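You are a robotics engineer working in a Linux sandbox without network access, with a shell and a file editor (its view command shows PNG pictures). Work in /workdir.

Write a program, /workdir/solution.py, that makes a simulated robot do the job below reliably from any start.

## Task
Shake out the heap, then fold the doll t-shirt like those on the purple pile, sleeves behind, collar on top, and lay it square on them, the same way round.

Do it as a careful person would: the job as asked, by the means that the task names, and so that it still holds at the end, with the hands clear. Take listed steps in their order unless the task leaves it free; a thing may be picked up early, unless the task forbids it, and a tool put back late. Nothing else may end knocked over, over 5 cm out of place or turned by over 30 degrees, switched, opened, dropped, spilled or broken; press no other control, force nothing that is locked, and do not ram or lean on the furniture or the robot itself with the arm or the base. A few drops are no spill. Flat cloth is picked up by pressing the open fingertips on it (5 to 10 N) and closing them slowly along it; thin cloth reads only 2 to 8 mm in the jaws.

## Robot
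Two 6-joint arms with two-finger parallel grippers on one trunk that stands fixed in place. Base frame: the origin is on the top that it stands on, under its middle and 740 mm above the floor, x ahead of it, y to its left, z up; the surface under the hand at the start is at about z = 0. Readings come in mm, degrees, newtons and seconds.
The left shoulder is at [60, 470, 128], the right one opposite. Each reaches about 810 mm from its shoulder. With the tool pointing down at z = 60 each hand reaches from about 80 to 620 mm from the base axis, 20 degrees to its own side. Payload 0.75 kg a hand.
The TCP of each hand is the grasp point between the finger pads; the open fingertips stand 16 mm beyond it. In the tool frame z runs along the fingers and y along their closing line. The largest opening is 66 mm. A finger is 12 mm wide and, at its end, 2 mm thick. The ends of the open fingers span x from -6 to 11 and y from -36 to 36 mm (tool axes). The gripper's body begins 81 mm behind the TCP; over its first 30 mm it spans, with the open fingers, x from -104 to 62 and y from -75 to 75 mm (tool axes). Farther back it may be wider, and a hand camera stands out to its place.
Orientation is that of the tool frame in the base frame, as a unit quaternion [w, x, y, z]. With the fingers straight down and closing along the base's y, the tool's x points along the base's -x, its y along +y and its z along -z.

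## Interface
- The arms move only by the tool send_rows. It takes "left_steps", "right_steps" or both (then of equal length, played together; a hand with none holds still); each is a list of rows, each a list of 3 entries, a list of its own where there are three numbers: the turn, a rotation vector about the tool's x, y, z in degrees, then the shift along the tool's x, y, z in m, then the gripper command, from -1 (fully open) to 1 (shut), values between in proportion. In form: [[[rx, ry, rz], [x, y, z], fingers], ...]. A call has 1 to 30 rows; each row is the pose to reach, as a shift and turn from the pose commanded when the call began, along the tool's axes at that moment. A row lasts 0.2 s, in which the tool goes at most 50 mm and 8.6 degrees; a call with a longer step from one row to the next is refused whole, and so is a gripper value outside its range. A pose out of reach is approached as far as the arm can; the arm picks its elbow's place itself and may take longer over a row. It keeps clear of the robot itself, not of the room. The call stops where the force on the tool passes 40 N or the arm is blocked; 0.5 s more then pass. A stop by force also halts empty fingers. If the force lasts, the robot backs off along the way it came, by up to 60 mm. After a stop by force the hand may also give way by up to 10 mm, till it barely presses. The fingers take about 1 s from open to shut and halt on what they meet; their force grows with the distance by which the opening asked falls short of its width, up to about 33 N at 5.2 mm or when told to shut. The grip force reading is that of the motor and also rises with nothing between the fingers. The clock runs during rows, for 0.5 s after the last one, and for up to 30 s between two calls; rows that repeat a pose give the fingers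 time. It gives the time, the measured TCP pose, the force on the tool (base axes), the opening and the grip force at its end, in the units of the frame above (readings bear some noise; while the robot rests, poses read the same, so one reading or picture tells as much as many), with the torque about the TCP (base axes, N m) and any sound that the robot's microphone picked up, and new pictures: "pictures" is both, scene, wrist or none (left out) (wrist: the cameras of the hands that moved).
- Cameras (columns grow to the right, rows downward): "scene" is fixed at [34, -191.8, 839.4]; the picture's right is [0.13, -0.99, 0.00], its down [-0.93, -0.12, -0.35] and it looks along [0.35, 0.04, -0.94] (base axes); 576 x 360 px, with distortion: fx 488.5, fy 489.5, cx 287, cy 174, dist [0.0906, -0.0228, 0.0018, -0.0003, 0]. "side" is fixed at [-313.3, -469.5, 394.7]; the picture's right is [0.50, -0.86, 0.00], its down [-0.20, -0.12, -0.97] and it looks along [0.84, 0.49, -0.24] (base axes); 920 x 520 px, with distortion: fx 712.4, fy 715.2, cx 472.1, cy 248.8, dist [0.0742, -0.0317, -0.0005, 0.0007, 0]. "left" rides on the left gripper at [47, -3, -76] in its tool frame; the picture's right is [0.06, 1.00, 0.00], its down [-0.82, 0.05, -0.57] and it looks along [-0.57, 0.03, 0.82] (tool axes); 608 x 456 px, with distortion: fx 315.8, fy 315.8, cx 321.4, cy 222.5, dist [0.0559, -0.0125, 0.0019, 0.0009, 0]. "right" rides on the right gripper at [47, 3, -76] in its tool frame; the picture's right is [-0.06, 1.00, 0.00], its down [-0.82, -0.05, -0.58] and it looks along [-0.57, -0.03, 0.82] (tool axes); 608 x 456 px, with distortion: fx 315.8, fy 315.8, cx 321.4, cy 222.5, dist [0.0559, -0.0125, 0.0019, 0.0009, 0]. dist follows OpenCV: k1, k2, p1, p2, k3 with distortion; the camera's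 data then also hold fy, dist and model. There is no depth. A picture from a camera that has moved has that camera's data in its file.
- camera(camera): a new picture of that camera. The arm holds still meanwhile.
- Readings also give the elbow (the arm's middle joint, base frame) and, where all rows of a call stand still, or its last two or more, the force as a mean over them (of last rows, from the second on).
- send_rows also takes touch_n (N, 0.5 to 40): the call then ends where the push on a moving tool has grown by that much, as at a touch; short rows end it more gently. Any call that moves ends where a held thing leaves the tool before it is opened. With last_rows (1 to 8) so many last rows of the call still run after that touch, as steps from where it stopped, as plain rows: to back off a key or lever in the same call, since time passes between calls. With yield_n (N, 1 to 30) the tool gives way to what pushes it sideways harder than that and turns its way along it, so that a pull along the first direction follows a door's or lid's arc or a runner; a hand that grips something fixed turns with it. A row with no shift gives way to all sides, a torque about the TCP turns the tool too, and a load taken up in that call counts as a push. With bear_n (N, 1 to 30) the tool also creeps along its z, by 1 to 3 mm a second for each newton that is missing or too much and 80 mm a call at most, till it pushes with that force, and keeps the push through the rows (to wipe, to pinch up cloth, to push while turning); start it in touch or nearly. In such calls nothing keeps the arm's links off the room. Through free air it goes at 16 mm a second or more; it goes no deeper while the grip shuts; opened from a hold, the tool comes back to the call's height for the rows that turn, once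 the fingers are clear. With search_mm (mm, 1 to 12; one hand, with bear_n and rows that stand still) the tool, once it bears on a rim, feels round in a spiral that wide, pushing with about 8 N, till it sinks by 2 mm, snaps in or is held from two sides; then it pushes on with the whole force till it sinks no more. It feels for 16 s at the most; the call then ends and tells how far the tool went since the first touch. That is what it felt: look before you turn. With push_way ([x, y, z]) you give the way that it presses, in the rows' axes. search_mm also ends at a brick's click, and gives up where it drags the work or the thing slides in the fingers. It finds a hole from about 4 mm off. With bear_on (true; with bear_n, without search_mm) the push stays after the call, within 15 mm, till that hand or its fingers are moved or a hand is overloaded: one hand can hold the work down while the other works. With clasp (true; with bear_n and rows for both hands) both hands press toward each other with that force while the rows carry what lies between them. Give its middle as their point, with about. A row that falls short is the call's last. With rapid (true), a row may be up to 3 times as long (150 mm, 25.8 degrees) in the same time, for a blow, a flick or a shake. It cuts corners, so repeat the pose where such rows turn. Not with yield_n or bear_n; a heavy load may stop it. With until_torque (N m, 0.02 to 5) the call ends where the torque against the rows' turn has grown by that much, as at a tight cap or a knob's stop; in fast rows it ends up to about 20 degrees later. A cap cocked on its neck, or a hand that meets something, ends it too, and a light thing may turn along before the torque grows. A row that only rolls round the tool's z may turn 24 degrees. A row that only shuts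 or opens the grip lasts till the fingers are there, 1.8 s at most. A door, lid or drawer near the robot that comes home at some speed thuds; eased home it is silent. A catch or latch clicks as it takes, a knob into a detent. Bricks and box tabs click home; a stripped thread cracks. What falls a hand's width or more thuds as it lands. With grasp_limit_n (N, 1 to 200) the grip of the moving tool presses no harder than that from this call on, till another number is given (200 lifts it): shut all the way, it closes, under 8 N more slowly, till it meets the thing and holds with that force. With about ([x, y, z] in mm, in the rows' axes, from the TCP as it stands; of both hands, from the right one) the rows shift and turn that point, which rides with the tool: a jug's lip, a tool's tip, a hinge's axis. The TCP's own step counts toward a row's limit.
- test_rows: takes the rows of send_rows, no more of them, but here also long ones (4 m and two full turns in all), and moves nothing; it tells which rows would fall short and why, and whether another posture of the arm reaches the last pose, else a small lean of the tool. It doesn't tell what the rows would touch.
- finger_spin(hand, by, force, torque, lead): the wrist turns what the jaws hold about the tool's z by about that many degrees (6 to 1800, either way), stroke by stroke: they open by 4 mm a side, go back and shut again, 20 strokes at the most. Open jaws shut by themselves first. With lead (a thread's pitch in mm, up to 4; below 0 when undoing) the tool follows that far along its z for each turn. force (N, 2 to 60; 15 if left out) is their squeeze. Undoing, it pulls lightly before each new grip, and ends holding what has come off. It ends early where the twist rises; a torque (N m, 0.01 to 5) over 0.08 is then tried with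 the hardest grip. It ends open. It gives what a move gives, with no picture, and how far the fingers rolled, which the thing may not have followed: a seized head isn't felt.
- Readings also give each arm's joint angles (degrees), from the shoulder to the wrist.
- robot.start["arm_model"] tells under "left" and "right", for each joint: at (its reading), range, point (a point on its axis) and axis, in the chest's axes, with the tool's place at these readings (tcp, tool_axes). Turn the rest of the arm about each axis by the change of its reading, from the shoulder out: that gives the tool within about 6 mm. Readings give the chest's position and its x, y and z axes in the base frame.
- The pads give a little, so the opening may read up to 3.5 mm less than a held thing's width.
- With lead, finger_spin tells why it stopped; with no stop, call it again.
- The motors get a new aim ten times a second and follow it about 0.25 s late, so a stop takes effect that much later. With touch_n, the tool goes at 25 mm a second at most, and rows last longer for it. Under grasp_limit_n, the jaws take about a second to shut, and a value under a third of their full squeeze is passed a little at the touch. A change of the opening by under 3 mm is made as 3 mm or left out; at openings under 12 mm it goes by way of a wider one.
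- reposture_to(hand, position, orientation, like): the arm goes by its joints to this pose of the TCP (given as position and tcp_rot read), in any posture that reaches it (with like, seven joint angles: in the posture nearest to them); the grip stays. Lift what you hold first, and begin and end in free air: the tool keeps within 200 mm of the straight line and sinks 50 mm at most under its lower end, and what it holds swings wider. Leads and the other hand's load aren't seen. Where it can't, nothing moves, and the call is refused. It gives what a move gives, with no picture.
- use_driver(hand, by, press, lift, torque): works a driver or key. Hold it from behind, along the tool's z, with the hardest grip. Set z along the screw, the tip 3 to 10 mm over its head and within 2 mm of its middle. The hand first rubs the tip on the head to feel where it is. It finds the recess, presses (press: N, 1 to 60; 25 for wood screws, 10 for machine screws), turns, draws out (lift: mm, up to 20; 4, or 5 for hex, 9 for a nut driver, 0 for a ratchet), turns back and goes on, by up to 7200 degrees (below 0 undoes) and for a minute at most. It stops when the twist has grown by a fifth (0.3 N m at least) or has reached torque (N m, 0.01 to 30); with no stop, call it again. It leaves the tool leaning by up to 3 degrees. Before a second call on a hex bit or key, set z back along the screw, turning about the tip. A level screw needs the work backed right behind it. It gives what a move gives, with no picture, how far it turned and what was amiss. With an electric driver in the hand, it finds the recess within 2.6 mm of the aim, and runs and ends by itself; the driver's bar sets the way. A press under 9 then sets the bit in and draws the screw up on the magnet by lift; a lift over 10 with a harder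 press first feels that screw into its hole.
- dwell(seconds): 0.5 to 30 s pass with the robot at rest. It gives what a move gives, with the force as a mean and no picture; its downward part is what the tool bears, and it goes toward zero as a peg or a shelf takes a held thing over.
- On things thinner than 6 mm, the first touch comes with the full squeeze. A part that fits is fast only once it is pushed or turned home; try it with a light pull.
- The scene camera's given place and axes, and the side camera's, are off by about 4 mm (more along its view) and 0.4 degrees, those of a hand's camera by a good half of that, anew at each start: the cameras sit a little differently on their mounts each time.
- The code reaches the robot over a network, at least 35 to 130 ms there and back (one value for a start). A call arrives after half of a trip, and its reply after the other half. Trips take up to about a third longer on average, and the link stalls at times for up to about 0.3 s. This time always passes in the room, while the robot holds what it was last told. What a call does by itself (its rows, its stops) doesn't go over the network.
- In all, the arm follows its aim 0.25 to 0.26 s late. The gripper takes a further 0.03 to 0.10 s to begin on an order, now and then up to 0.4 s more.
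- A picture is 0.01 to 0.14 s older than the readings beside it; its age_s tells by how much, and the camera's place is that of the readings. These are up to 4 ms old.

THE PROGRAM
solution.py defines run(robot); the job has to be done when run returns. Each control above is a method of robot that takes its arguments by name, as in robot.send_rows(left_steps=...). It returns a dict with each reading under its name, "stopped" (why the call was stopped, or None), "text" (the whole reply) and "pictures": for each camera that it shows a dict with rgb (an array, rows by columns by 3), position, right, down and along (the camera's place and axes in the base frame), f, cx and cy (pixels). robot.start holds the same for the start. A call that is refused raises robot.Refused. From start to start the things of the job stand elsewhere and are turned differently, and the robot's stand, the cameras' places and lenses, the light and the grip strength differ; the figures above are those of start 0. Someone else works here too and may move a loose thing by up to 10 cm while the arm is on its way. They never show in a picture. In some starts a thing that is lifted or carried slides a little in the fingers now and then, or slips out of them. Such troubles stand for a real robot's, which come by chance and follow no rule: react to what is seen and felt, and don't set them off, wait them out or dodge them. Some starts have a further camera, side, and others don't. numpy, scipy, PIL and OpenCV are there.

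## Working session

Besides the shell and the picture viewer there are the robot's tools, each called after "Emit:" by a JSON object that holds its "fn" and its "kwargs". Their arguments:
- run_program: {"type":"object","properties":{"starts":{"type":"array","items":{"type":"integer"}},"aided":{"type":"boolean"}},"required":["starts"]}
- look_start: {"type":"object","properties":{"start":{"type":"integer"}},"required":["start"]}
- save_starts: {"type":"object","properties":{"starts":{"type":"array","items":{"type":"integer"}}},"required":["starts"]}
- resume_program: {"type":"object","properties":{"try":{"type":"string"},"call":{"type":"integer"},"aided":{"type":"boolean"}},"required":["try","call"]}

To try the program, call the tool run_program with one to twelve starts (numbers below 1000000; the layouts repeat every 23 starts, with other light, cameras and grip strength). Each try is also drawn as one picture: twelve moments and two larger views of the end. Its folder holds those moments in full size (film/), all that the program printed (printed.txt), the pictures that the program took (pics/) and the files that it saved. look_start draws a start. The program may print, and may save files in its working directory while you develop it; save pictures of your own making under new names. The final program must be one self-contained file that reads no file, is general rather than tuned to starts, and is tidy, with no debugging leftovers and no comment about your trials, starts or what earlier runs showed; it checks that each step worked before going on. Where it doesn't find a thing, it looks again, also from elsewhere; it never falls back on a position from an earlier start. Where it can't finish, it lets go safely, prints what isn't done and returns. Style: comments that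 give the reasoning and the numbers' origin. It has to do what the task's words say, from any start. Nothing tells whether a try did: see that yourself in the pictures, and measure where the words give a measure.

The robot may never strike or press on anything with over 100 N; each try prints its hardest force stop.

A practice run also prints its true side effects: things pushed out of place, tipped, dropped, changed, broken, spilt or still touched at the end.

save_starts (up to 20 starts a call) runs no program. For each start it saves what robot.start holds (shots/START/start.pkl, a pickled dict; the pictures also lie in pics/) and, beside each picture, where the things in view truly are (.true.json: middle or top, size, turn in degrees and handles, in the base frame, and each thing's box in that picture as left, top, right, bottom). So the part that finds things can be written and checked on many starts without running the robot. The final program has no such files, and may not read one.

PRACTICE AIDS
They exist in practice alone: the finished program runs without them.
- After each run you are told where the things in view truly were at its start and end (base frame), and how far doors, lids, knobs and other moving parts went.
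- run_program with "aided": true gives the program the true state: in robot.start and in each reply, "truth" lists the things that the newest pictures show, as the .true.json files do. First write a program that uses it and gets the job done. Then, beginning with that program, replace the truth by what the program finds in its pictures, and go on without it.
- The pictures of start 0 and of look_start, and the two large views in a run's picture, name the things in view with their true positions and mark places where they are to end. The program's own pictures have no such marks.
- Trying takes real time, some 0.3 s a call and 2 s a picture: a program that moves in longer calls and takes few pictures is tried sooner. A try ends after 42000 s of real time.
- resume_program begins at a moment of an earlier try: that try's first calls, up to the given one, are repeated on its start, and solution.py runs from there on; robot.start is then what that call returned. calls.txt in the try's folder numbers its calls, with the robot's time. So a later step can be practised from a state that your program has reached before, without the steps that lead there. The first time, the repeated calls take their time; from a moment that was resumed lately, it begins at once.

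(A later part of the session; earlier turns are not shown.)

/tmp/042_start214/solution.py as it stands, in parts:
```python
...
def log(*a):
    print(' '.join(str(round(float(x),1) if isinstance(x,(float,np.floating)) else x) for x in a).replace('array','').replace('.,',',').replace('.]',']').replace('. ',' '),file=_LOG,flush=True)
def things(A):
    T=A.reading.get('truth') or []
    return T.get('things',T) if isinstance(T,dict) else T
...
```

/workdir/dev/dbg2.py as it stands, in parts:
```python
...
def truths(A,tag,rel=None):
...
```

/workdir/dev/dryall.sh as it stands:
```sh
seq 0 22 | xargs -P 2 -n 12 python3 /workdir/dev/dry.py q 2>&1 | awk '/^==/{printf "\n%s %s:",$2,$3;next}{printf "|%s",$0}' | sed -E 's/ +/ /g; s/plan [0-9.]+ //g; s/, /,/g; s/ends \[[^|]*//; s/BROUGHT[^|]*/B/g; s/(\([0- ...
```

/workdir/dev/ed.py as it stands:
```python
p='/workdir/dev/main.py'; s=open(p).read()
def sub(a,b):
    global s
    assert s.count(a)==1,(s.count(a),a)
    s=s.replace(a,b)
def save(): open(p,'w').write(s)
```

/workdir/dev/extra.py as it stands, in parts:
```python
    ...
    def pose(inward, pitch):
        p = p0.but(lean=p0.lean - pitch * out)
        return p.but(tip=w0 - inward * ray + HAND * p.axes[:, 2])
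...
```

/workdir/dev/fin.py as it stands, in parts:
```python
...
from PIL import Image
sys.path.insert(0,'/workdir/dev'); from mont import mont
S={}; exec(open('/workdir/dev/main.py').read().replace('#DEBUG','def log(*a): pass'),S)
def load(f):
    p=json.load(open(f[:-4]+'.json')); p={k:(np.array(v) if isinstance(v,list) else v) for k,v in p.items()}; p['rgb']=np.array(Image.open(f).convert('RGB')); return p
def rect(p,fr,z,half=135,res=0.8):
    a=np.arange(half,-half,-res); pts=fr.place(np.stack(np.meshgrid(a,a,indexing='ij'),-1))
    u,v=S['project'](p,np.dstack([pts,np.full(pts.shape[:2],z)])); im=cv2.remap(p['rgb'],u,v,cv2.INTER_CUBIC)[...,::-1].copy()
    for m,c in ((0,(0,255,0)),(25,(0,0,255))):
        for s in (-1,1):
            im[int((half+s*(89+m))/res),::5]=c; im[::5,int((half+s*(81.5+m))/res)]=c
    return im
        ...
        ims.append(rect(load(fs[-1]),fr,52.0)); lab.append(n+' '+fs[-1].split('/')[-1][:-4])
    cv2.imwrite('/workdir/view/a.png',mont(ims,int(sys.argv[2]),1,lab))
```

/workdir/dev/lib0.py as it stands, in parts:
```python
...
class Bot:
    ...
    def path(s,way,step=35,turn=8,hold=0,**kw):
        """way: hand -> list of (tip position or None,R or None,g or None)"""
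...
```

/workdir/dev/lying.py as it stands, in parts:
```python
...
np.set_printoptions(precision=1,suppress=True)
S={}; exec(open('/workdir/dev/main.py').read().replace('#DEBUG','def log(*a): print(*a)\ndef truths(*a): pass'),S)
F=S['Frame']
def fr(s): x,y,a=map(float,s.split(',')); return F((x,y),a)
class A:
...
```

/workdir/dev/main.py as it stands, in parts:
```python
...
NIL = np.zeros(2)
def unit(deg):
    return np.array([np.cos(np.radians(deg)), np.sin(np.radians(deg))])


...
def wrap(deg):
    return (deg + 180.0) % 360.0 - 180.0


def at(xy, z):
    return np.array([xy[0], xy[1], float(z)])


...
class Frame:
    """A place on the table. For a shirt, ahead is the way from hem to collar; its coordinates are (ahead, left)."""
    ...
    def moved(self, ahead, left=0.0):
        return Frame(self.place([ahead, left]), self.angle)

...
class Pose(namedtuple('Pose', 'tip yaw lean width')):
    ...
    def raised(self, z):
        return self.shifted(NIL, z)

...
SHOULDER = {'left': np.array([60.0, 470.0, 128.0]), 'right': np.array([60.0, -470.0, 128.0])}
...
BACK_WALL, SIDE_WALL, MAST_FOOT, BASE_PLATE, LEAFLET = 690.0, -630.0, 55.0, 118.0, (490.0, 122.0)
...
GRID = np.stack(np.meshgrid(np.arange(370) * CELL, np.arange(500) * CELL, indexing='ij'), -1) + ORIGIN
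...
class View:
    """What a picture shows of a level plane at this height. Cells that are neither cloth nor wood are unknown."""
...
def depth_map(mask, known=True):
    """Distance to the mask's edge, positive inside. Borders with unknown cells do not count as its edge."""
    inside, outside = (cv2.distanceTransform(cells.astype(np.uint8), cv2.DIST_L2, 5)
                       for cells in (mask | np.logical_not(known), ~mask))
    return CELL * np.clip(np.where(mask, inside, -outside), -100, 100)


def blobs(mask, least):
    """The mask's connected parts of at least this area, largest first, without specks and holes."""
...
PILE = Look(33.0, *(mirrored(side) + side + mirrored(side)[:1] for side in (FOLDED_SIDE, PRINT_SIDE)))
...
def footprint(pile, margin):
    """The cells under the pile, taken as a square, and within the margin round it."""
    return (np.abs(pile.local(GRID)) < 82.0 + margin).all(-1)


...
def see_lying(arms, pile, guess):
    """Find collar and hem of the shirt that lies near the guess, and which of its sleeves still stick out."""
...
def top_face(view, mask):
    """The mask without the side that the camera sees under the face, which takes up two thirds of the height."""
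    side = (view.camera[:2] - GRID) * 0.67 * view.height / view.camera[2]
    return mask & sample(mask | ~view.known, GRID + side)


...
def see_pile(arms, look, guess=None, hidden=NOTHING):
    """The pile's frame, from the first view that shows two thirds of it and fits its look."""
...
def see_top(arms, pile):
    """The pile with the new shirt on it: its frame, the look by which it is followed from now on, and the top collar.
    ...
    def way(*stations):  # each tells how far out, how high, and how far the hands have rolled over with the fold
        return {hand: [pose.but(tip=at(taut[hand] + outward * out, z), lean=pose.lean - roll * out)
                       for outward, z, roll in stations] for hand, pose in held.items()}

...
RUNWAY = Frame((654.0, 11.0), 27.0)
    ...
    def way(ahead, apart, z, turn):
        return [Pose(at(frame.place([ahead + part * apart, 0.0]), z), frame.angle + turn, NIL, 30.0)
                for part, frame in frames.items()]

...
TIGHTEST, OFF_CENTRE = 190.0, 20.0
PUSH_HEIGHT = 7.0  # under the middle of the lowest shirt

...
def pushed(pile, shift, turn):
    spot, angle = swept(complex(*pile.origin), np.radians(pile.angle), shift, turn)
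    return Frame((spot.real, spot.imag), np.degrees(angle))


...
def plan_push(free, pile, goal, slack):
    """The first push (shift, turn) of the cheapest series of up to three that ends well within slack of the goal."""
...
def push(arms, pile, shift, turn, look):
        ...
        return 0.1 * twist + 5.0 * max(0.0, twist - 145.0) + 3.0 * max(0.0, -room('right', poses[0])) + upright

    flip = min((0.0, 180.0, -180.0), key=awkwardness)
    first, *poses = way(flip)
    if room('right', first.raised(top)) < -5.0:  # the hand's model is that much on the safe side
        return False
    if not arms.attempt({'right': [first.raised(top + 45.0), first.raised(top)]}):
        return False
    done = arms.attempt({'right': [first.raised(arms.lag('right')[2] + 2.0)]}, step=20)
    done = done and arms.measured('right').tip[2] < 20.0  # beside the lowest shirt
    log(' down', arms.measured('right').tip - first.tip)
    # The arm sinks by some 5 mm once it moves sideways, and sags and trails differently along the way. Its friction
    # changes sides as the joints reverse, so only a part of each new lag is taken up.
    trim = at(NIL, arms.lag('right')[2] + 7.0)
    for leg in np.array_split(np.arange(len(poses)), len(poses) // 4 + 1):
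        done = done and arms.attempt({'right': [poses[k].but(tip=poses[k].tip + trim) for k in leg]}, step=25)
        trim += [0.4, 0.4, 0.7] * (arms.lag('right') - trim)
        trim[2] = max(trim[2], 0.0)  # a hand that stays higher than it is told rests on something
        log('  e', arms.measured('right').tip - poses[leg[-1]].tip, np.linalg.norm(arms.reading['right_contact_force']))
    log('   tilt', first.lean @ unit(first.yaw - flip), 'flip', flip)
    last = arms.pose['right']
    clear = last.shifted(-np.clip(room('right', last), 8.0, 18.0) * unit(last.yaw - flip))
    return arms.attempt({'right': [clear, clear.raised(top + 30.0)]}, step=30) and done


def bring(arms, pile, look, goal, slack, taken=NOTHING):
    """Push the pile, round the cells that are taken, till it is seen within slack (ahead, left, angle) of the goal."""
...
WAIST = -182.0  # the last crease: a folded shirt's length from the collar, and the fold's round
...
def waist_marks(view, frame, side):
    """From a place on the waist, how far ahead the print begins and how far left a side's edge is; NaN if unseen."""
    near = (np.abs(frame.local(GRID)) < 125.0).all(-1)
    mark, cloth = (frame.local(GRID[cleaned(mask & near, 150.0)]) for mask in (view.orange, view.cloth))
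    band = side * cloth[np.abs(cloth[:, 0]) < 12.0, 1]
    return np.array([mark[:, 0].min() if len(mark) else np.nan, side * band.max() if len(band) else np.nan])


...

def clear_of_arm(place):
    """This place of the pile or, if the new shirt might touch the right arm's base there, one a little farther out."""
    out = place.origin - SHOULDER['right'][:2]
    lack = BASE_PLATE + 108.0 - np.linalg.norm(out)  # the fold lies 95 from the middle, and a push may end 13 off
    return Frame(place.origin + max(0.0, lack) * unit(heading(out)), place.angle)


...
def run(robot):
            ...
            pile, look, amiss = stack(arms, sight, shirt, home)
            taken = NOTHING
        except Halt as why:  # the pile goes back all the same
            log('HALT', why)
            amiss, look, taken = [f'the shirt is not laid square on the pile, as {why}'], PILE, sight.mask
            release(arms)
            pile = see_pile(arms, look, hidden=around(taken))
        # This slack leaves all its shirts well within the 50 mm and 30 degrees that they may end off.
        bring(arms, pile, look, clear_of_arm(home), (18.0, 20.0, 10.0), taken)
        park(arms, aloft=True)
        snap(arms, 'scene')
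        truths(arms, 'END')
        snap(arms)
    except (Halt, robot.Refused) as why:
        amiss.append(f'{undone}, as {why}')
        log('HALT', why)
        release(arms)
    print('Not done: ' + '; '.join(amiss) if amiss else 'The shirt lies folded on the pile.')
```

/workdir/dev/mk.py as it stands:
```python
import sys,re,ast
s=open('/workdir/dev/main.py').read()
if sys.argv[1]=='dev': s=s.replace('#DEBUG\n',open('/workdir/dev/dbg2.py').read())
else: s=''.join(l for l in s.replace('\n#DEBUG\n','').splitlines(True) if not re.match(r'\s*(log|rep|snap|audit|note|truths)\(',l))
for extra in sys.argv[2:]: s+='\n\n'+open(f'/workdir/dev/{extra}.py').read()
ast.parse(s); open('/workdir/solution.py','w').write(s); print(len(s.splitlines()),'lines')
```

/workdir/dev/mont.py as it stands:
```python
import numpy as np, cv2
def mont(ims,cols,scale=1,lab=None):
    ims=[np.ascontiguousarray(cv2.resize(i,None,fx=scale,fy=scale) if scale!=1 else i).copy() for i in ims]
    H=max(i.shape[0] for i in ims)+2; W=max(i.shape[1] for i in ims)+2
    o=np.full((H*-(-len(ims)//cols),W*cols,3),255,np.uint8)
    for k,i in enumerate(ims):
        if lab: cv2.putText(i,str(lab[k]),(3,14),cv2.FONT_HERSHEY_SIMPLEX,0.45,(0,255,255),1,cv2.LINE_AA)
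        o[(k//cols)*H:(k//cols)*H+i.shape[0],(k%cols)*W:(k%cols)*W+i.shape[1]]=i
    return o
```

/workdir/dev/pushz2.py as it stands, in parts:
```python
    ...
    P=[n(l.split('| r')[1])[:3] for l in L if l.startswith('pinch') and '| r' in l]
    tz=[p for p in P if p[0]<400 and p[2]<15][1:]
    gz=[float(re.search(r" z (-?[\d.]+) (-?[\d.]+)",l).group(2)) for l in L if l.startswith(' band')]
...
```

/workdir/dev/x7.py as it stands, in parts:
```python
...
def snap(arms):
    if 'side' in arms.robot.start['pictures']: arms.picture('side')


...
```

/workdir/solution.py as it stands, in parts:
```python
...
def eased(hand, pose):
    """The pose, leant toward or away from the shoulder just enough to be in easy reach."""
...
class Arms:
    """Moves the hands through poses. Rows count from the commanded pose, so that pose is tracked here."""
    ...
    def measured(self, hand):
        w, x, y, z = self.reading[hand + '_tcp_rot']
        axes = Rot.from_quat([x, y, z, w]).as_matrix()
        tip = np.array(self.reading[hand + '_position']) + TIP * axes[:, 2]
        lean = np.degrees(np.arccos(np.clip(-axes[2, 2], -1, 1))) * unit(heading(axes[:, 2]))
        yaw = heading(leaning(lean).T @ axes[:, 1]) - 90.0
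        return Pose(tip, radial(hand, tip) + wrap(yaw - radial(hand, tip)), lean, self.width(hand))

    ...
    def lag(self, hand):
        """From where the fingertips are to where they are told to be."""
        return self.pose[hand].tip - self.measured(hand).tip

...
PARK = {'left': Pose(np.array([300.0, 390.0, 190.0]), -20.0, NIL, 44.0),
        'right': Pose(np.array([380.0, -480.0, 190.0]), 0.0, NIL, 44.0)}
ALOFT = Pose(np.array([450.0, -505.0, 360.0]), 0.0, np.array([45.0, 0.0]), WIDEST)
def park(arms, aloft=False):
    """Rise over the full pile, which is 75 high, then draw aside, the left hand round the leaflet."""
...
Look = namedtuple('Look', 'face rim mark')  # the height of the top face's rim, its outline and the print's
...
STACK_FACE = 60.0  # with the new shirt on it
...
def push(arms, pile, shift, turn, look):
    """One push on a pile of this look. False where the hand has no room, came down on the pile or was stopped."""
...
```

```bash
cd /workdir && sed -i 's/tz=\[p for p in P if p\[0\]<400 and p\[2\]<15\]\[1:\]/tz=[p for p in P[1:] if p[0]<400 and p[2]<15]/' dev/pushz2.py && python3 dev/pushz2.py
```

```text
103 
mean [ 2.88  3.11  5.54  2.05 -1.23  0.53 13.66  9.69] 
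std [0.82 0.96 3.8  6.58 6.61 2.65 2.04 0.77] 
min [  1.     0.    -2.2  -10.   -14.    -6.    10.6    8.21] 
max [ 5.   5.  13.6 30.  14.  13.  21.9 11.9]
[[ 1.    0.62  0.73 -0.03 -0.42  0.36  0.13  0.12]
 [ 0.62  1.    0.38  0.06 -0.11  0.3   0.05  0.16]
 [ 0.73  0.38  1.   -0.11 -0.51  0.34  0.19 -0.09]
 [-0.03  0.06 -0.11  1.    0.41 -0.14 -0.16 -0.13]
 [-0.42 -0.11 -0.51  0.41  1.   -0.35 -0.22 -0.02]
 [ 0.36  0.3   0.34 -0.14 -0.35  1.    0.52  0.41]
 [ 0.13  0.05  0.19 -0.16 -0.22  0.52  1.    0.64]
 [ 0.12  0.16 -0.09 -0.13 -0.02  0.41  0.64  1.  ]]
040_start210 [ 1.    0.   -1.4   8.    9.   -4.   11.1   8.78]
046_start256 [ 1.    1.   -1.3   1.    4.   -5.   13.2   9.03]
047_start256 [ 1.    1.   -1.2  -4.    3.   -6.   12.3   8.65]
056_start256 [ 1.    1.   -1.4   6.    6.   -3.   12.1   8.83]
056_start302 [ 1.    1.   -2.2   4.   10.   -3.   13.    9.29]
061_start256 [ 1.    1.   -1.   -3.    7.   -6.   12.5   8.62]
062_start256 [ 1.    1.   -1.5   7.    7.   -6.   12.4   9.15]
040_start208 [ 2.    2.   -0.1  -2.   -3.    4.   14.    9.75]
042_start215 [ 2.    2.    5.7   2.   -9.    4.   12.8   8.21]
047_start252 [ 2.    2.    4.5  -2.   -6.   -1.   13.6   9.38]
056_start300 [ 2.    2.    0.1  -5.   -7.   -2.   13.7   9.77]
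056_start307 [ 2.    2.    5.4  -3.   -8.    2.   12.7   8.82]
046_start222 [ 3.    5.    6.5   1.    2.    0.   12.2   9.15]
047_start15 [ 3.    5.    5.9  -1.    0.    1.   12.4   9.07]
047_start228 [  4.    4.    8.4  -2.  -10.    1.   12.5   9.6]
047_start240 [ 4.    4.   13.2  -4.   -8.    0.   12.6   9.67]
047_start241 [  4.     4.    13.5    3.   -12.    13.    19.    10.25]
061_start21 [ 4.    4.    8.7   1.   -9.    0.   12.8   9.14]
061_start313 [ 4.    4.    7.8  -7.   -6.    7.   14.    8.65]
062_start13 [ 3.    5.   -0.4  -0.    4.    2.   14.   10.68]
062_start21 [ 4.    4.    9.3  -1.   -9.    0.   13.2   9.47]
062_start313 [ 4.    4.    7.   -5.   -6.    2.   14.8   9.79]
042_start217 [ 5.    4.   11.6   5.   -9.   -3.   15.    9.75]
056_start309 [ 5.    4.   13.6   0.   -9.   -1.   11.8   8.61]
```

```bash
cd /workdir && cat > dev/r333.py <<'EOF'
import sys,glob,numpy as np,cv2,pickle
sys.path.insert(0,'/workdir/dev')
from fin import load,rect
from mont import mont
np.set_printoptions(precision=0,suppress=True,linewidth=200)
S={}; exec(open('/workdir/dev/main.py').read().replace('#DEBUG','def log(*a): print(*a)\ndef truths(*a): pass\ndef snap(*a): pass'),S)
globals().update({k:v for k,v in S.items() if not k.startswith('__')})
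D='/workdir/runs/063_start333/pics/'
class A:
    def __init__(s,f): s.f=f
    def picture(s,c): return load(D+s.f+'.png')
S['park']=lambda *a,**k:None
home=see_pile(A('076_scene'),PILE); mid=see_pile(A('084_scene'),PILE,home); f=see_pile(A('094_scene'),PILE,Frame((250,-200),25))
p,look,c=see_top(A('121_scene'),f); p,look,c=see_top(A('125_scene'),p)
p1=see_pile(A('132_scene'),look,p)
x, y = GRID[..., 0], GRID[..., 1]
free = depth_map(~((y < SIDE_WALL) | (x > BACK_WALL) | (np.hypot(x, y) < MAST_FOOT) | (np.linalg.norm(GRID - SHOULDER['right'][:2], axis=-1) < BASE_PLATE)))
s=plan_push(free,p1,home,(18,20,10.)); p2=see_pile(A('140_scene'),look,pushed(p1,*s))
s=plan_push(free,p2,home,(18,20,10.)); print(s); p3=see_pile(A('152_scene'),look,pushed(p2,*s))
print('home',home.origin,home.angle)
print(repr(look.rim.round().tolist()),repr(look.mark.round().tolist()))
cv2.imwrite('/workdir/view/a.png',mont([rect(load(D+n+'.png'),q,z) for n,q,z in (('094_scene',f,33),('125_scene',p,52),('132_scene',p1,52),('140_scene',p2,52),('152_scene',p3,52))],5,0.8,['094','125','132','140','152']))
EOF
python3 dev/r333.py
```

```text
PILE [ 381. -451.] -19.0 3.405779135691655 0.7732342007434945
PILE [ 260. -447.] 1.0 3.113077865018473 0.7977695167286245
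PILE [ 225. -206.] 31.0 3.0434920849738183 0.9550795775695374
TOP [85. -9.  5.] 2.2906427766595567 [-95. -80.] [83. 79.] in [ 230. -204.] 31.0
TOP [86.  0.  8.] 2.233499905892781 [-94. -76.] [86. 89.] in [ 228. -205.] 31.0
PILE [ 253. -180.] 38.0 2.16982614248991 0.963271375464684
  plan 609.5031726623968 [(3, 82, 6), (3, 236, -63)]
PILE [ 318. -235.] 51.19365534348617 2.884903611242771 0.9672813801308745
  plan 571.5513342221839 [(3, 242, -72)]
(np.complex128(16.176361105151223-242.06223672526446j), np.float64(-1.2687436310538032))
PILE [ 386. -456.] -13.5 4.847626197338104 0.6531310426892756
home [ 381. -451.] -19.0
[[-86.0, 67.0], [-94.0, 55.0], [-92.0, -35.0], [-83.0, -71.0], [50.0, -76.0], [75.0, -65.0], [86.0, -35.0], [72.0, 16.0], [77.0, 48.0], [54.0, 87.0], [44.0, 89.0], [-1.0, 76.0], [-86.0, 67.0]] [[-80.0, 16.0], [-86.0, 1.0], [-79.0, -45.0], [-63.0, -57.0], [-31.0, -51.0], [-20.0, -32.0], [-27.0, 17.0], [-38.0, 23.0], [-56.0, 25.0], [-80.0, 16.0]]
```

View /workdir/view/a.png

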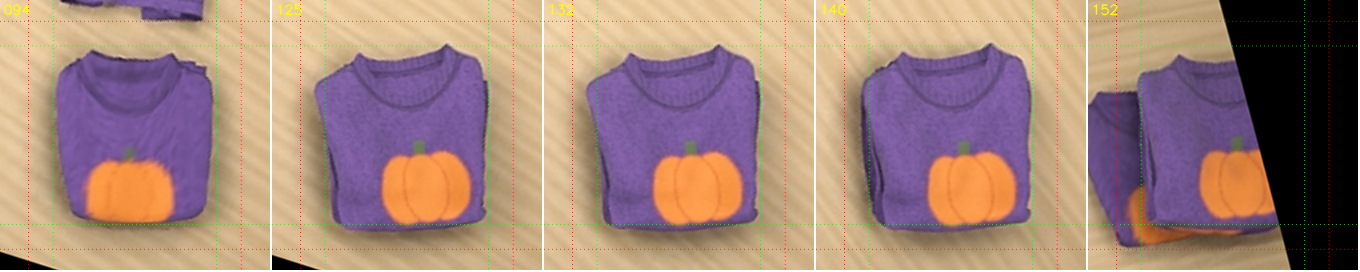

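```bash
cd /workdir && cat >> dev/r333.py <<'EOF'
import json
c0=load('/workdir/start0/pics/000_right.png')
from scipy.spatial.transform import Rotation as R
R0=R.from_quat([-0.001,1.0,-0.004,-0.005]).as_matrix(); p0=np.array([287.5,-304.3,338.0])
C=lambda c:np.array([c['right'],c['down'],c['along']]).T
rel=R0.T@C(c0); off=R0.T@(c0['position']-p0)
pic=load(D+'103_right.png'); Rt=C(pic)@rel.T; tip=pic['position']-Rt@off+16*Rt[:,2]; print('tip',tip)
S['fill_in']=lambda *a:None
sight,shirt=see_lying(A('074_scene'),home,RUNWAY)
rough=shirt.frame.moved(WAIST); pe,ed=zip(*(waist_marks(sight.view,rough,s) for s in (1,-1)))
waist=rough.moved(np.clip(pe[0]-8,-30,30),np.mean(ed))
place=waist_marks(sight.view,waist,-1)-waist_marks(View(pic,tip[2]),Frame(tip[:2],waist.angle),-1)
offset=tip[:2]-waist.place(place); print('offset',offset)
s1=plan_push(free,p1,home,(18,20,10.)); aim=pushed(p1,*s1); way=unit(aim.angle+np.degrees(np.angle(s1[0])))
offset=offset+np.clip(0.7*(aim.origin-p2.origin)@way,-8,8)*way; tw=np.clip(0.6*wrap(aim.angle-p2.angle),-4,4)
print('offset',offset.round(1).tolist(),'twist',tw,'p2',p2.origin.round(1).tolist(),p2.angle,'home',home.origin.round(1).tolist(),home.angle)
EOF
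python3 dev/r333.py | tail -4
```

```text
lying [640.   4.] 27.0 1.551222984607403 | [ 340. -149.] 24.0 5.16437025864919 | 26.954269319002055 336.79715025132765
offset [15. -2.]
  plan 609.5031726623968 [(3, 82, 6), (3, 236, -63)]
offset [13.3, -0.3] twist -4.0 p2 [318.3, -235.1] 51.19365534348617 home [380.7, -451.4] -19.0
```

```bash
cd /workdir && cat > dev/e_ret.py <<'EOF'
def run(robot):
    arms=Arms(robot); arms.pose={'left':eased('left',PARK['left']),'right':eased('right',ALOFT)}
    log('lag at aloft',arms.lag('right'),arms.lag('left'))
    look=Look(STACK_FACE,np.array([[-86.0, 67.0], [-94.0, 55.0], [-92.0, -35.0], [-83.0, -71.0], [50.0, -76.0], [75.0, -65.0], [86.0, -35.0], [72.0, 16.0], [77.0, 48.0], [54.0, 87.0], [44.0, 89.0], [-1.0, 76.0], [-86.0, 67.0]]),np.array([[-80.0, 16.0], [-86.0, 1.0], [-79.0, -45.0], [-63.0, -57.0], [-31.0, -51.0], [-20.0, -32.0], [-27.0, 17.0], [-38.0, 23.0], [-56.0, 25.0], [-80.0, 16.0]]))
    plain=arms.attempt
    def attempt(ways,**o):
        r=plain(ways,**o)
        if arms.pose['right'].tip[2]<45:
            arms.picture('side'); m=arms.measured('right')
            log('    cmd',arms.pose['right'].tip,arms.pose['right'].lean,'is',m.tip,m.lean,m.yaw,np.array(arms.reading['right_joint angles']),np.array(arms.reading['right_contact_force']),[(np.array(t['centre']),t['yaw']+90) for t in things(arms) if 'folded' in t['name']])
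        return r
    arms.attempt=attempt
    push(arms,Frame((318.3+13.3,-235.1-0.3),51.19-4),16.176-242.06j,-1.26874,look)
    park(arms,aloft=True); arms.picture('scene'); truths(arms,'END')
EOF
python3 dev/mk.py dev e_ret
```

```text
1469 lines
```

Emit:
{"fn": "resume_program", "kwargs": {"try": "063_start333", "call": 118, "aided": true}}

```text
start 333: the program ran to its end; ended at 264 s after 18 calls; force stops 0; side effects: none; picture: runs/064_start333/film.png
truly, at the start (base frame, mm): purple doll t-shirt middle [390.0, -195.0, 21.0], its own corners (two of the hem, then the upper outer ends) [[303.0, -243.0, 2.0], [355.0, -250.0, 21.0], [445.0, -305.0, 3.0], [393.0, -95.0, 1.0]], the middle of its top edge [459.0, -256.0, 8.0], 26% lying open; blue eye middle [364.0, 353.0, 64.0], turned -90.0 degrees; eye clamp middle [351.0, 335.0, 58.0], turned -90.0 degrees; blue eye middle [364.0, 317.0, 64.0], turned -90.0 degrees; folded doll t-shirt middle [390.0, -464.0, 30.0], turned -111.0 degrees; leaflet middle [639.0, 335.0, 133.0], turned -90.0 degrees; folded doll t-shirt middle [398.0, -469.0, 10.0], turned -114.0 degrees; scrap tray middle [285.0, 200.0, 11.0], turned -86.0 degrees
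truly, at the end (base frame, mm): purple doll t-shirt middle [395.0, -464.0, 52.0], its own corners (two of the hem, then the upper outer ends) [[464.0, -413.0, 47.0], [469.0, -508.0, 45.0], [428.0, -418.0, 51.0], [435.0, -484.0, 50.0]], the middle of its top edge [489.0, -474.0, 42.0], 30% lying open; blue eye middle [364.0, 353.0, 64.0], turned -90.0 degrees; eye clamp middle [351.0, 335.0, 58.0], turned -90.0 degrees; blue eye middle [364.0, 317.0, 64.0], turned -90.0 degrees; scrap tray middle [285.0, 200.0, 11.0], turned -86.0 degrees; folded doll t-shirt middle [404.0, -465.0, 30.0], turned -96.0 degrees; folded doll t-shirt middle [412.0, -452.0, 10.0], turned -91.0 degrees; leaflet middle [639.0, 335.0, 133.0], turned -90.0 degrees
```

```bash
cd /workdir && python3 dev/mk.py final && cmp solution.py dev/final_063.py && cat runs/064_start333/log.txt | cut -c1-300; ls runs/064_start333/pics | grep png
```

```text
1363 lines
lag at aloft [ 3 -1  2] [ 7 -5  6]
    cmd [ 243 -142    2] [ 8 -6] is [ 245 -139    9] [ 8 -6] 142.3 [ 66  17   0 109 -12  57 -69] [1 1 4] [(([ 326, -245,   30]), 51.0), (([ 324, -248,   10]), 50.0)]
 down [2 3 2]
    cmd [ 316 -182    7] [ 7 -8] is [ 316 -181   10] [ 7 -8] 131.0 [ 54  18   0 108 -12  58 -70] [-5 -6  1] [(([ 358, -271,   30]), 43.0), (([ 358, -274,   10]), 41.0)]
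  e [0 1 3] 8.4
    cmd [ 365 -217    7] [ 4 -9] is [ 359 -209   14] [ 5 -8] 116.4 [ 46  19   0 104 -11  60 -65] [-6 -4  2] [(([ 384, -301,   30]), 34.0), (([ 383, -303,   10]), 33.0)]
  e [-7  8  7] 7.6
    cmd [ 398 -254    7] [  2 -10] is [ 392 -240   15] [ 3 -9] 105.1 [ 39  21   0 102 -10  62 -61] [-9 -0  9] [(([ 400, -329,   10]), 24.0), (([ 400, -336,   30]), 24.0)]
  e [-4 10  8] 12.4
    cmd [ 423 -298    7] [  0 -10] is [ 417 -279   15] [ 1 -9] 93.8 [ 32  21   0 101  -9  62 -57] [-6  1  5] [(([ 412, -365,   10]), 16.0), (([ 410, -376,   30]), 15.0)]
  e [-2 11  8] 8.1
    cmd [ 438 -345    7] [ -2 -10] is [ 436 -322   16] [-0 -9] 82.4 [ 26  21   0 101  -9  63 -52] [ 2  8 11] [(([ 418, -404,   10]), 7.0), (([ 412, -417,   30]), 5.0)]
  e [ 3 11  9] 13.3
    cmd [ 442 -395    7] [-4 -9] is [ 444 -370   16] [-2 -8] 70.8 [ 18  20   0 102  -8  63 -48] [ 6 10 13] [(([ 412, -451,   10]), -1.0), (([ 404, -461,   30]), -4.0)]
  e [5 8 9] 17.9
   tilt 10.0 flip 180.0
END pile [ 404 -465] -6.0 lower [([ 7, 14,  5])] corners [[-87, 67, 62], [-76, -76, 61], [88, -67, 50], [59, 90, 59]] oc [[54, 58, 47], [69, -36, 45], [19, 49, 51], [33, -16, 50]] neck [[85, 0, 42]] centre [[-9, 0, 52]] top 74.0 {'lies_open': 0.3}
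146_scene.png
149_side.png
151_side.png
153_side.png
155_side.png
157_side.png
160_side.png
162_side.png
165_scene.png
```

```bash
cd /workdir && for r in 045_start241 046_start241 047_start241; do echo == $r; sed -n '/^SLID/,$p' runs/$r/log.txt | cut -c1-170 | head -44; done; python3 - <<'EOF'
import sys,numpy as np,cv2
sys.path.insert(0,'/workdir/dev')
from fin import load,S
from mont import mont
ims=[]
for n,t in ((149,(245,-139,9)),(153,(359,-209,14)),(157,(417,-279,15)),(162,(444,-370,16))):
    p=load(f'/workdir/runs/064_start333/pics/{n}_side.png'); u,v=S['project'](p,np.array([t],float)); u,v=int(u[0]),int(v[0])
    im=np.pad(p['rgb'][...,::-1],((200,200),(200,200),(0,0)))[v+200-110:v+200+50,u+200-80:u+200+140]
    ims.append(cv2.resize((255*(im/255.)**.7).astype(np.uint8),None,fx=3,fy=3,interpolation=cv2.INTER_CUBIC))
cv2.imwrite('/workdir/view/a.png',mont(ims,2,1,['149','153','157','162']))
EOF
```

```text
== 045_start241
SLID 0.0
 down [4 0 2]
  e [ 1 -2  4] 8.1
   tilt 10.0 flip 0.0
PILE [ 291 -140] 38.0 5.6 1.0
  plan 634.3 [(3, 69, 5), (3, 275, -72)]
 down [5 1 2]
  e [ 2 -0 -4] 12.8
  e [-0  1  0] 12.4
   tilt 10.0 flip 180.0
PILE [ 347 -189] 45.0 5.7 1.0
  off [ 5 -5  2] with [11  8] 0.0
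  plan 486.8 [(3, 272, -76)]
 down [4 1 1]
  e [0 1 6] 9.7
  e [-8 14  7] 10.8
  e [-6 22  7] 17.6
  e [-1 20  7] 22.4
  e [ 4 19  6] 29.2
   TEXT stopped in row 4 (right hand): the force on the tool passed  [-3 -1 -0] [ 464 -345   16]
  e [ 6 10 -7] 3.0
   tilt 10.0 flip 180.0
PILE [ 372 -400] 59.0 4.5 0.7
  true rel [([ -8, -16, -94]), ([ -7,  -5, -94])]
  off [-40  19  90] with [ 8 11] -1.1
  plan 843.6 [(3, 97, -14), (1, 136, -38), (3, 115, -34)]
 down [3 2 1]
  e [-1  1  4] 7.5
  e [-1  1  0] 7.9
   tilt 10.0 flip 0.0
PILE [ 453 -451] 60.0 4.7 0.8
  true rel [([ -7, -23, -96]), ([ -6, -13, -95])]
  off [ 1  2 16] with [ 8 11] -1.1
  plan 825.9 [(3, 35, -5), (1, 181, -52), (3, 136, -30)]
 down [2 3 3]
  e [-2  5  3] 8.2
   tilt 10.0 flip 0.0
PILE [ 478 -465] 58.0 4.3 0.7
  true rel [([ -6, -28, -94]), ([ -8, -17, -92])]
  off [-1  7  3] with [ 9 10] -5.1
  plan 688.7 [(1, 162, -48), (3, 118, -35)]
 down [1 1 6]
  e [ 2 -6 -0] 13.7
  e [ 2 -4  0] 12.7
== 046_start241
SLID 0.0
 down [2 4 2]
  e [-0  0  4] 7.1
   tilt 10.0 flip 0.0
PILE [ 213 -228] 33.9 6.1 0.6
PILE [ 281 -157] 36.9 7.4 1.0
  true rel [([ -7, -19,   2]), ([-10, -24,   2])]
PILE
PILE
PILE
HALT the pile is not to be seen
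PILE [ 214 -240] 38.0 5.8 0.6
PILE
PILE
PILE
HALT the pile is not to be seen
== 047_start241
SLID 0.0
 down [ 3 -2  2]
  e [ 2 -6  4] 7.0
   tilt 10.0 flip 0.0
PILE [ 281 -173] 37.6 3.3 1.0
  plan 650.5 [(3, 69, 10), (3, 246, -74)]
 down [ 5 -3  2]
  e [ 1 -3 -1] 11.3
  e [ 1 -1  1] 11.1
   tilt 10.0 flip 180.0
PILE [ 340 -223] 53.1 3.2 1.0
  true rel [([ 4, -5,  1])]
  off [ 2 -8  5] with [14  3] 0.0
  plan 609.6 [(1, 25, -1), (3, 265, -77)]
 down [ 4 -3  1]
  e [ 3 -6 -1] 11.4
   tilt 10.0 flip -180.0
PILE [ 323 -211] 56.2 3.1 1.0
  off [-2 -4  5] with [9 7] -3.0
  plan 630.5 [(1, 25, 0), (3, 285, -82)]
 down [ 5 -3  2]
  e [ 6 -6 -2] 11.8
   tilt 10.0 flip -180.0
PILE [ 306 -198] 57.2 3.1 1.0
  off [-1 -3  1] with [7 9] -6.0
  plan 482.0 [(3, 282, -83)]
 down [ 5 -3  1]
  e [ 0 -2  5] 9.4
  e [-9  9  7] 11.2
  e [-1  7  8] 10.9
  e [ 2 11  9] 13.9
  e [3 8 9] 19.0
  e [ 6  5 10] 12.7
   tilt 10.0 flip 180.0
PILE
PILE [ 400 -443] -8.5 5.3 1.0
  true rel [([ -1, -19,   0]), ([9, 3, 8])]
  off [ 6  1 18] with [ 5 10] -6.6
  plan 444.4 [(1, 49, -11), (3, 50, -9)]
 down [ 5 -1  4]
  e [ 1 -2  2] 4.4
  e [ 0 -2  2] 5.2
   tilt 10.0 flip 0.0
PILE [ 429 -394] -16.7 3.8 0.9
```

View /workdir/view/a.png

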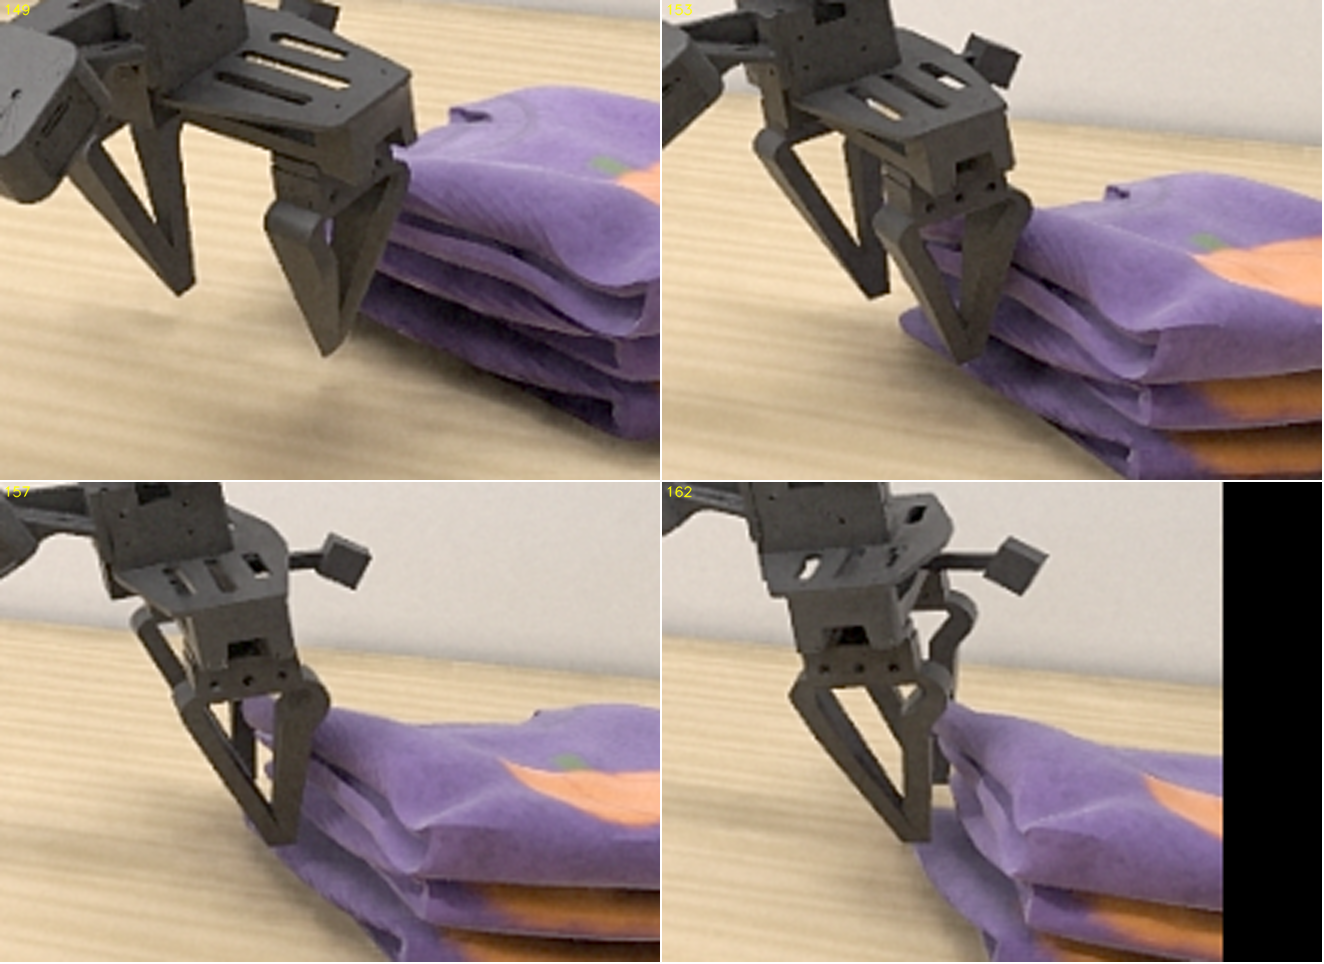

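```bash
cd /workdir && python3 - <<'EOF'
exec(open('/workdir/dev/ed.py').read())
sub("PUSH_HEIGHT = 7.0  # under the middle of the lowest shirt","PUSH_HEIGHT = 5.0  # the lowest shirt's edge is 10 high, and fingertips that pass over it climb its slope")
sub("""first.raised(arms.lag('right')[2] + 2.0)]}, step=20)""","""first.raised(arms.lag('right')[2])]}, step=20)""")
sub("""    # The arm sinks by some 5 mm once it moves sideways, and sags and trails differently along the way. Its friction
    # changes sides as the joints reverse, so only a part of each new lag is taken up.
    trim = at(NIL, arms.lag('right')[2] + 7.0)
""","""    # Coming down, the arm is held as high as its friction can; moving sideways, it sinks by up to 11 mm. Too low is
    # the lesser evil, as the fingertips then merely brush the table. The arm also sags and trails differently along the
    # way, and its friction changes sides as the joints reverse, so only a part of each new lag is taken up.
    least = arms.lag('right')[2]
    trim = at(NIL, least + 3.0)
""")
sub("trim[2] = max(trim[2], 0.0)  # a hand that stays higher than it is told rests on something","trim[2] = max(trim[2], least)  # a hand that stays higher than that rests on something")
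save()
EOF
python3 dev/mk.py dev e_ret
```

```text
1471 lines
```

Emit:
{"fn": "resume_program", "kwargs": {"try": "063_start333", "call": 118, "aided": true}}

```text
start 333: the program ran to its end; ended at 263 s after 18 calls; force stops 0; side effects: none; picture: runs/065_start333/film.png
truly, at the start (base frame, mm): purple doll t-shirt middle [390.0, -195.0, 21.0], its own corners (two of the hem, then the upper outer ends) [[303.0, -243.0, 2.0], [355.0, -250.0, 21.0], [445.0, -305.0, 3.0], [393.0, -95.0, 1.0]], the middle of its top edge [459.0, -256.0, 8.0], 26% lying open; blue eye middle [364.0, 353.0, 64.0], turned -90.0 degrees; eye clamp middle [351.0, 335.0, 58.0], turned -90.0 degrees; blue eye middle [364.0, 317.0, 64.0], turned -90.0 degrees; folded doll t-shirt middle [390.0, -464.0, 30.0], turned -111.0 degrees; leaflet middle [639.0, 335.0, 133.0], turned -90.0 degrees; folded doll t-shirt middle [398.0, -469.0, 10.0], turned -114.0 degrees; scrap tray middle [285.0, 200.0, 11.0], turned -86.0 degrees
truly, at the end (base frame, mm): purple doll t-shirt middle [390.0, -457.0, 52.0], its own corners (two of the hem, then the upper outer ends) [[465.0, -415.0, 47.0], [458.0, -509.0, 45.0], [428.0, -415.0, 51.0], [427.0, -482.0, 50.0]], the middle of its top edge [482.0, -478.0, 42.0], 30% lying open; blue eye middle [364.0, 353.0, 64.0], turned -90.0 degrees; blue eye middle [364.0, 317.0, 64.0], turned -90.0 degrees; scrap tray middle [285.0, 200.0, 11.0], turned -86.0 degrees; folded doll t-shirt middle [399.0, -459.0, 30.0], turned -102.0 degrees; folded doll t-shirt middle [400.0, -469.0, 10.0], turned -105.0 degrees; leaflet middle [639.0, 335.0, 133.0], turned -90.0 degrees
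```

```bash
cd /workdir; cat runs/065_start333/log.txt | cut -c1-300
```

```text
lag at aloft [ 3 -1  2] [ 7 -5  6]
    cmd [ 243 -142   -2] [ 8 -6] is [ 245 -139    5] [ 8 -6] 142.0 [ 66  17   0 110 -12  56 -69] [0 1 4] [(([ 326, -245,   30]), 51.0), (([ 324, -248,   10]), 50.0)]
 down [2 3 0]
    cmd [ 316 -182    1] [ 7 -8] is [ 315 -181    4] [ 7 -8] 130.9 [ 54  18   0 108 -12  56 -70] [-5 -7  1] [(([ 358, -271,   30]), 43.0), (([ 357, -274,   10]), 41.0)]
  e [-1  1 -1] 8.8
    cmd [ 366 -217    2] [ 4 -9] is [ 362 -214    6] [ 5 -9] 115.8 [ 45  20   0 104 -11  59 -64] [-7 -6 -0] [(([ 388, -306,   30]), 33.0), (([ 389, -308,   10]), 31.0)]
  e [-3  2  1] 9.5
    cmd [ 397 -252    2] [  2 -10] is [ 395 -249    5] [  3 -10] 104.4 [ 38  22   0 102 -11  60 -60] [-8 -5  0] [(([ 405, -341,   30]), 22.0), (([ 406, -337,   10]), 20.0)]
  e [-1  2  0] 9.2
    cmd [ 420 -292    1] [  0 -10] is [ 418 -287    4] [  0 -10] 93.1 [ 32  22   0 101 -10  62 -56] [-8 -3  1] [(([ 411, -379,   30]), 10.0), (([ 414, -374,   10]), 8.0)]
  e [-1  3 -1] 8.3
    cmd [ 435 -337    2] [ -2 -10] is [ 436 -330    4] [ -1 -10] 81.3 [ 25  22   0 101  -9  62 -52] [4 1 0] [(([ 410, -417,   30]), -1.0), (([ 412, -421,   10]), -4.0)]
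  e [ 3  3 -1] 3.7
    cmd [ 440 -383    3] [-4 -9] is [ 439 -379   -1] [-4 -9] 69.8 [ 18  22   0 103  -9  62 -48] [10  3 -4] [(([ 400, -469,   10]), -15.0), (([ 399, -459,   30]), -12.0)]
  e [ 0 -0 -6] 11.2
   tilt 10.0 flip 180.0
END pile [ 399 -459] -12.0 lower [([  3, -10,  -3])] corners [[-78, -75, 61], [86, -69, 49], [60, 88, 58], [-86, 69, 62]] oc [[55, 57, 47], [68, -37, 45], [19, 49, 51], [32, -17, 50]] neck [[85, -1, 42]] centre [[-9, 0, 52]] top 74.0 {'lies_open': 0.3}
```

```bash
cd /workdir && python3 - <<'EOF'
exec(open('/workdir/dev/ed.py').read())
sub('''def clear_of_arm(place):''','''def sheared(arms, pile):
    """Whether more than a corner of cloth shows 25 mm beyond the pile, as where a shirt did not follow the pushes."""
    view = View(arms.picture('scene'), STACK_FACE, hidden=~footprint(pile, 90.0))
    return bool(blobs(top_face(view, view.cloth) & ~footprint(pile, 25.0), 1000.0))


def clear_of_arm(place):''')
sub('''        bring(arms, pile, look, clear_of_arm(home), (18.0, 20.0, 10.0), taken)
        park(arms, aloft=True)
        snap(arms, 'scene')
''','''        pile = bring(arms, pile, look, clear_of_arm(home), (18.0, 20.0, 10.0), taken)
        park(arms, aloft=True)
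        if not amiss and sheared(arms, pile):
            amiss.append('the shirts of the pile no longer lie square on each other')
''')
save()
EOF
cat > dev/shear.py <<'EOF'
import sys,glob,re,numpy as np,cv2
sys.path.insert(0,'/workdir/dev')
from fin import load,S
n=lambda s:[float(x) for x in re.findall(r'-?\d+\.?\d*',s)]
globals().update({k:v for k,v in S.items() if not k.startswith('__')})
def area(f,pile):
    view=View(load(f),STACK_FACE,hidden=~footprint(pile,90.))
    return [int(b.sum()*4) for b in blobs(top_face(view,view.cloth)&~footprint(pile,25.),50.)]
for d in sorted(glob.glob('/workdir/runs/062_start*')):
    P=n([l for l in open(d+'/log.txt') if l.startswith('PILE [')][-1]); print(d[-8:],area(sorted(glob.glob(d+'/pics/*scene.png'))[-1],Frame(P[:2],P[2])))
for it in '323,411,-466,-113 324,293,-424,-92 325,314,-436,-81 326,333,-473,-100 327,324,-425,-90 328,393,-422,-105 329,440,-411,-54 330,385,-490,-106 331,407,-409,-63 332,378,-484,-109 333,386,-456,-103.5 334,354,-468,-79'.split():
    k,x,y,a=it.split(','); print(k,area(sorted(glob.glob(f'/workdir/runs/063_start{k}/pics/*scene.png'))[-1],Frame((float(x),float(y)),float(a)+90)))
EOF
python3 dev/shear.py
```

```text
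_start13 []
start134 []
_start21 []
start222 []
start252 []
start256 []
start303 []
start312 []
start313 []
start319 []
start321 []
start322 []
323 []
324 []
325 []
326 []
327 []
328 []
329 []
330 []
331 []
332 []
333 [2220]
334 []
```

```bash
cd /workdir && python3 dev/mk.py dev && sh dev/dryall.sh > /tmp/dry.txt; grep -c . /tmp/dry.txt; grep -i -E "Trace|Error|Not done|HALT" /tmp/dry.txt | cut -c1-260; cp dev/main.py dev/main_066.py
```

```text
1462 lines
24
20 228:|(2,97,22)|(1,188,27)|B|NEAR 15.8 469 -26 -5  506 -123 53|NEAR 9.7 469 -26 -5  502 -115 36|NEAR 17.0 469 -26 -5  502 -115 18|NEAR 17.0 469 -26 -5  502 -115 18|roll 8,8 |(0,82,6)|(3,250,-54)|B|Not done: the shirts of the pile no longer lie square on each
21 234:|(2,115,17)|(1,163,26)|B|roll 8,8 |(0,115,0)|(3,240,-38)|B|Not done: the shirts of the pile no longer lie square on each other
5 237:|(1,136,41)|(1,149,-15)|B|NEAR 16.1 455 -24 -5  489 -120 36|NEAR 17.3 455 -24 -5  483 -123 36|roll 2,4 |(3,136,0)|(3,147,-20)|B|Not done: the shirts of the pile no longer lie square on each other
6 234:|(2,82,12)|(1,202,36)|B|roll 3,8 |(3,69,5)|(3,188,-56)|B|Not done: the shirts of the pile no longer lie square on each other
```

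```bash
cd /workdir && grep -n -E "def |camera|S\[|see_" dev/dry.py | head -50 | cut -c1-220
```

```text
4:F=S['Frame']; G=S['GRID']; real=dict(S)
5:def go(n,seed=0):
6:    S.update(real); rng=np.random.default_rng(n+1000*seed); buf=io.StringIO(); S['_LOG']=buf
7:    P=S['PILES'][n%23]; W=dict(pile=F(P[:2],P[2]),stage='heap',f=F((345+rng.normal(0,6),98+rng.normal(0,6)),75+rng.normal(0,3)),L=338)
8:    def poly():
12:        return S['mirrored'](half if st=='x' else strip)+(half if st=='one' else strip)
14:        def __init__(s,mask,h):
15:            s.cloth=s.purple=mask; s.wood=~mask; s.known=s.inside=np.ones_like(mask); s.orange=mask; s.height=h; s.camera=np.array([34,-190,840.])
16:    def see_shirt(arms,pile,spots=(),height=5.):
18:            S['park'](arms); v=S['View'](arms.picture('scene'),3.,hidden=S['footprint'](pile,20.)); return S['Sight'](v,S['purple_things'](v)[0])
19:        S['park'](arms); m=shape(W['f'],poly()); return S['Sight'](V(m,height),m)
20:    def after(name,fn):
21:        def w(*a,**k):
23:        S[name]=w
27:    def slid(r,arms,rows,*a):
28:        if W['stage']=='two': R=S['RUNWAY']; W['f']=F(R.origin+rng.normal(0,6,2),R.angle+rng.normal(0,2))
30:    def pushed(r,arms,pile,shift,turn,top):
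31:        way=S['unit'](pile.angle+np.degrees(np.angle(shift))); p=W['pile']
32:        r=S['pushed'](F(p.origin+way*((pile.origin-p.origin)@way),pile.angle),shift,turn); W['pile']=F(r.origin+rng.normal(0,3,2),r.angle+rng.normal(0,2))
34:    def see_pile(arms,look,guess=None,hidden=None):
35:        S['park'](arms,aloft=True); return W['pile']
36:    S['waist_marks']=lambda view,waist,side: real['waist_marks'](view,waist,side)*[0,1]+[8,0] if isinstance(view,V) else np.array([8,side*75.-W['f'].local(waist.origin)[1]])+rng.normal(0,4,2)
37:    S.update(see_top=lambda arms,pile:(S['park'](arms,aloft=True),(W['pile'],S['PILE']._replace(face=60.,rim=np.array(S['PILE'].rim)),F(pile.place([88,rng.normal(0,9)]),pile.angle)))[1],see_shirt=see_shirt,see_pile=se
38:    r=Fake(n); t=time.process_time(); S['run'](r)
```

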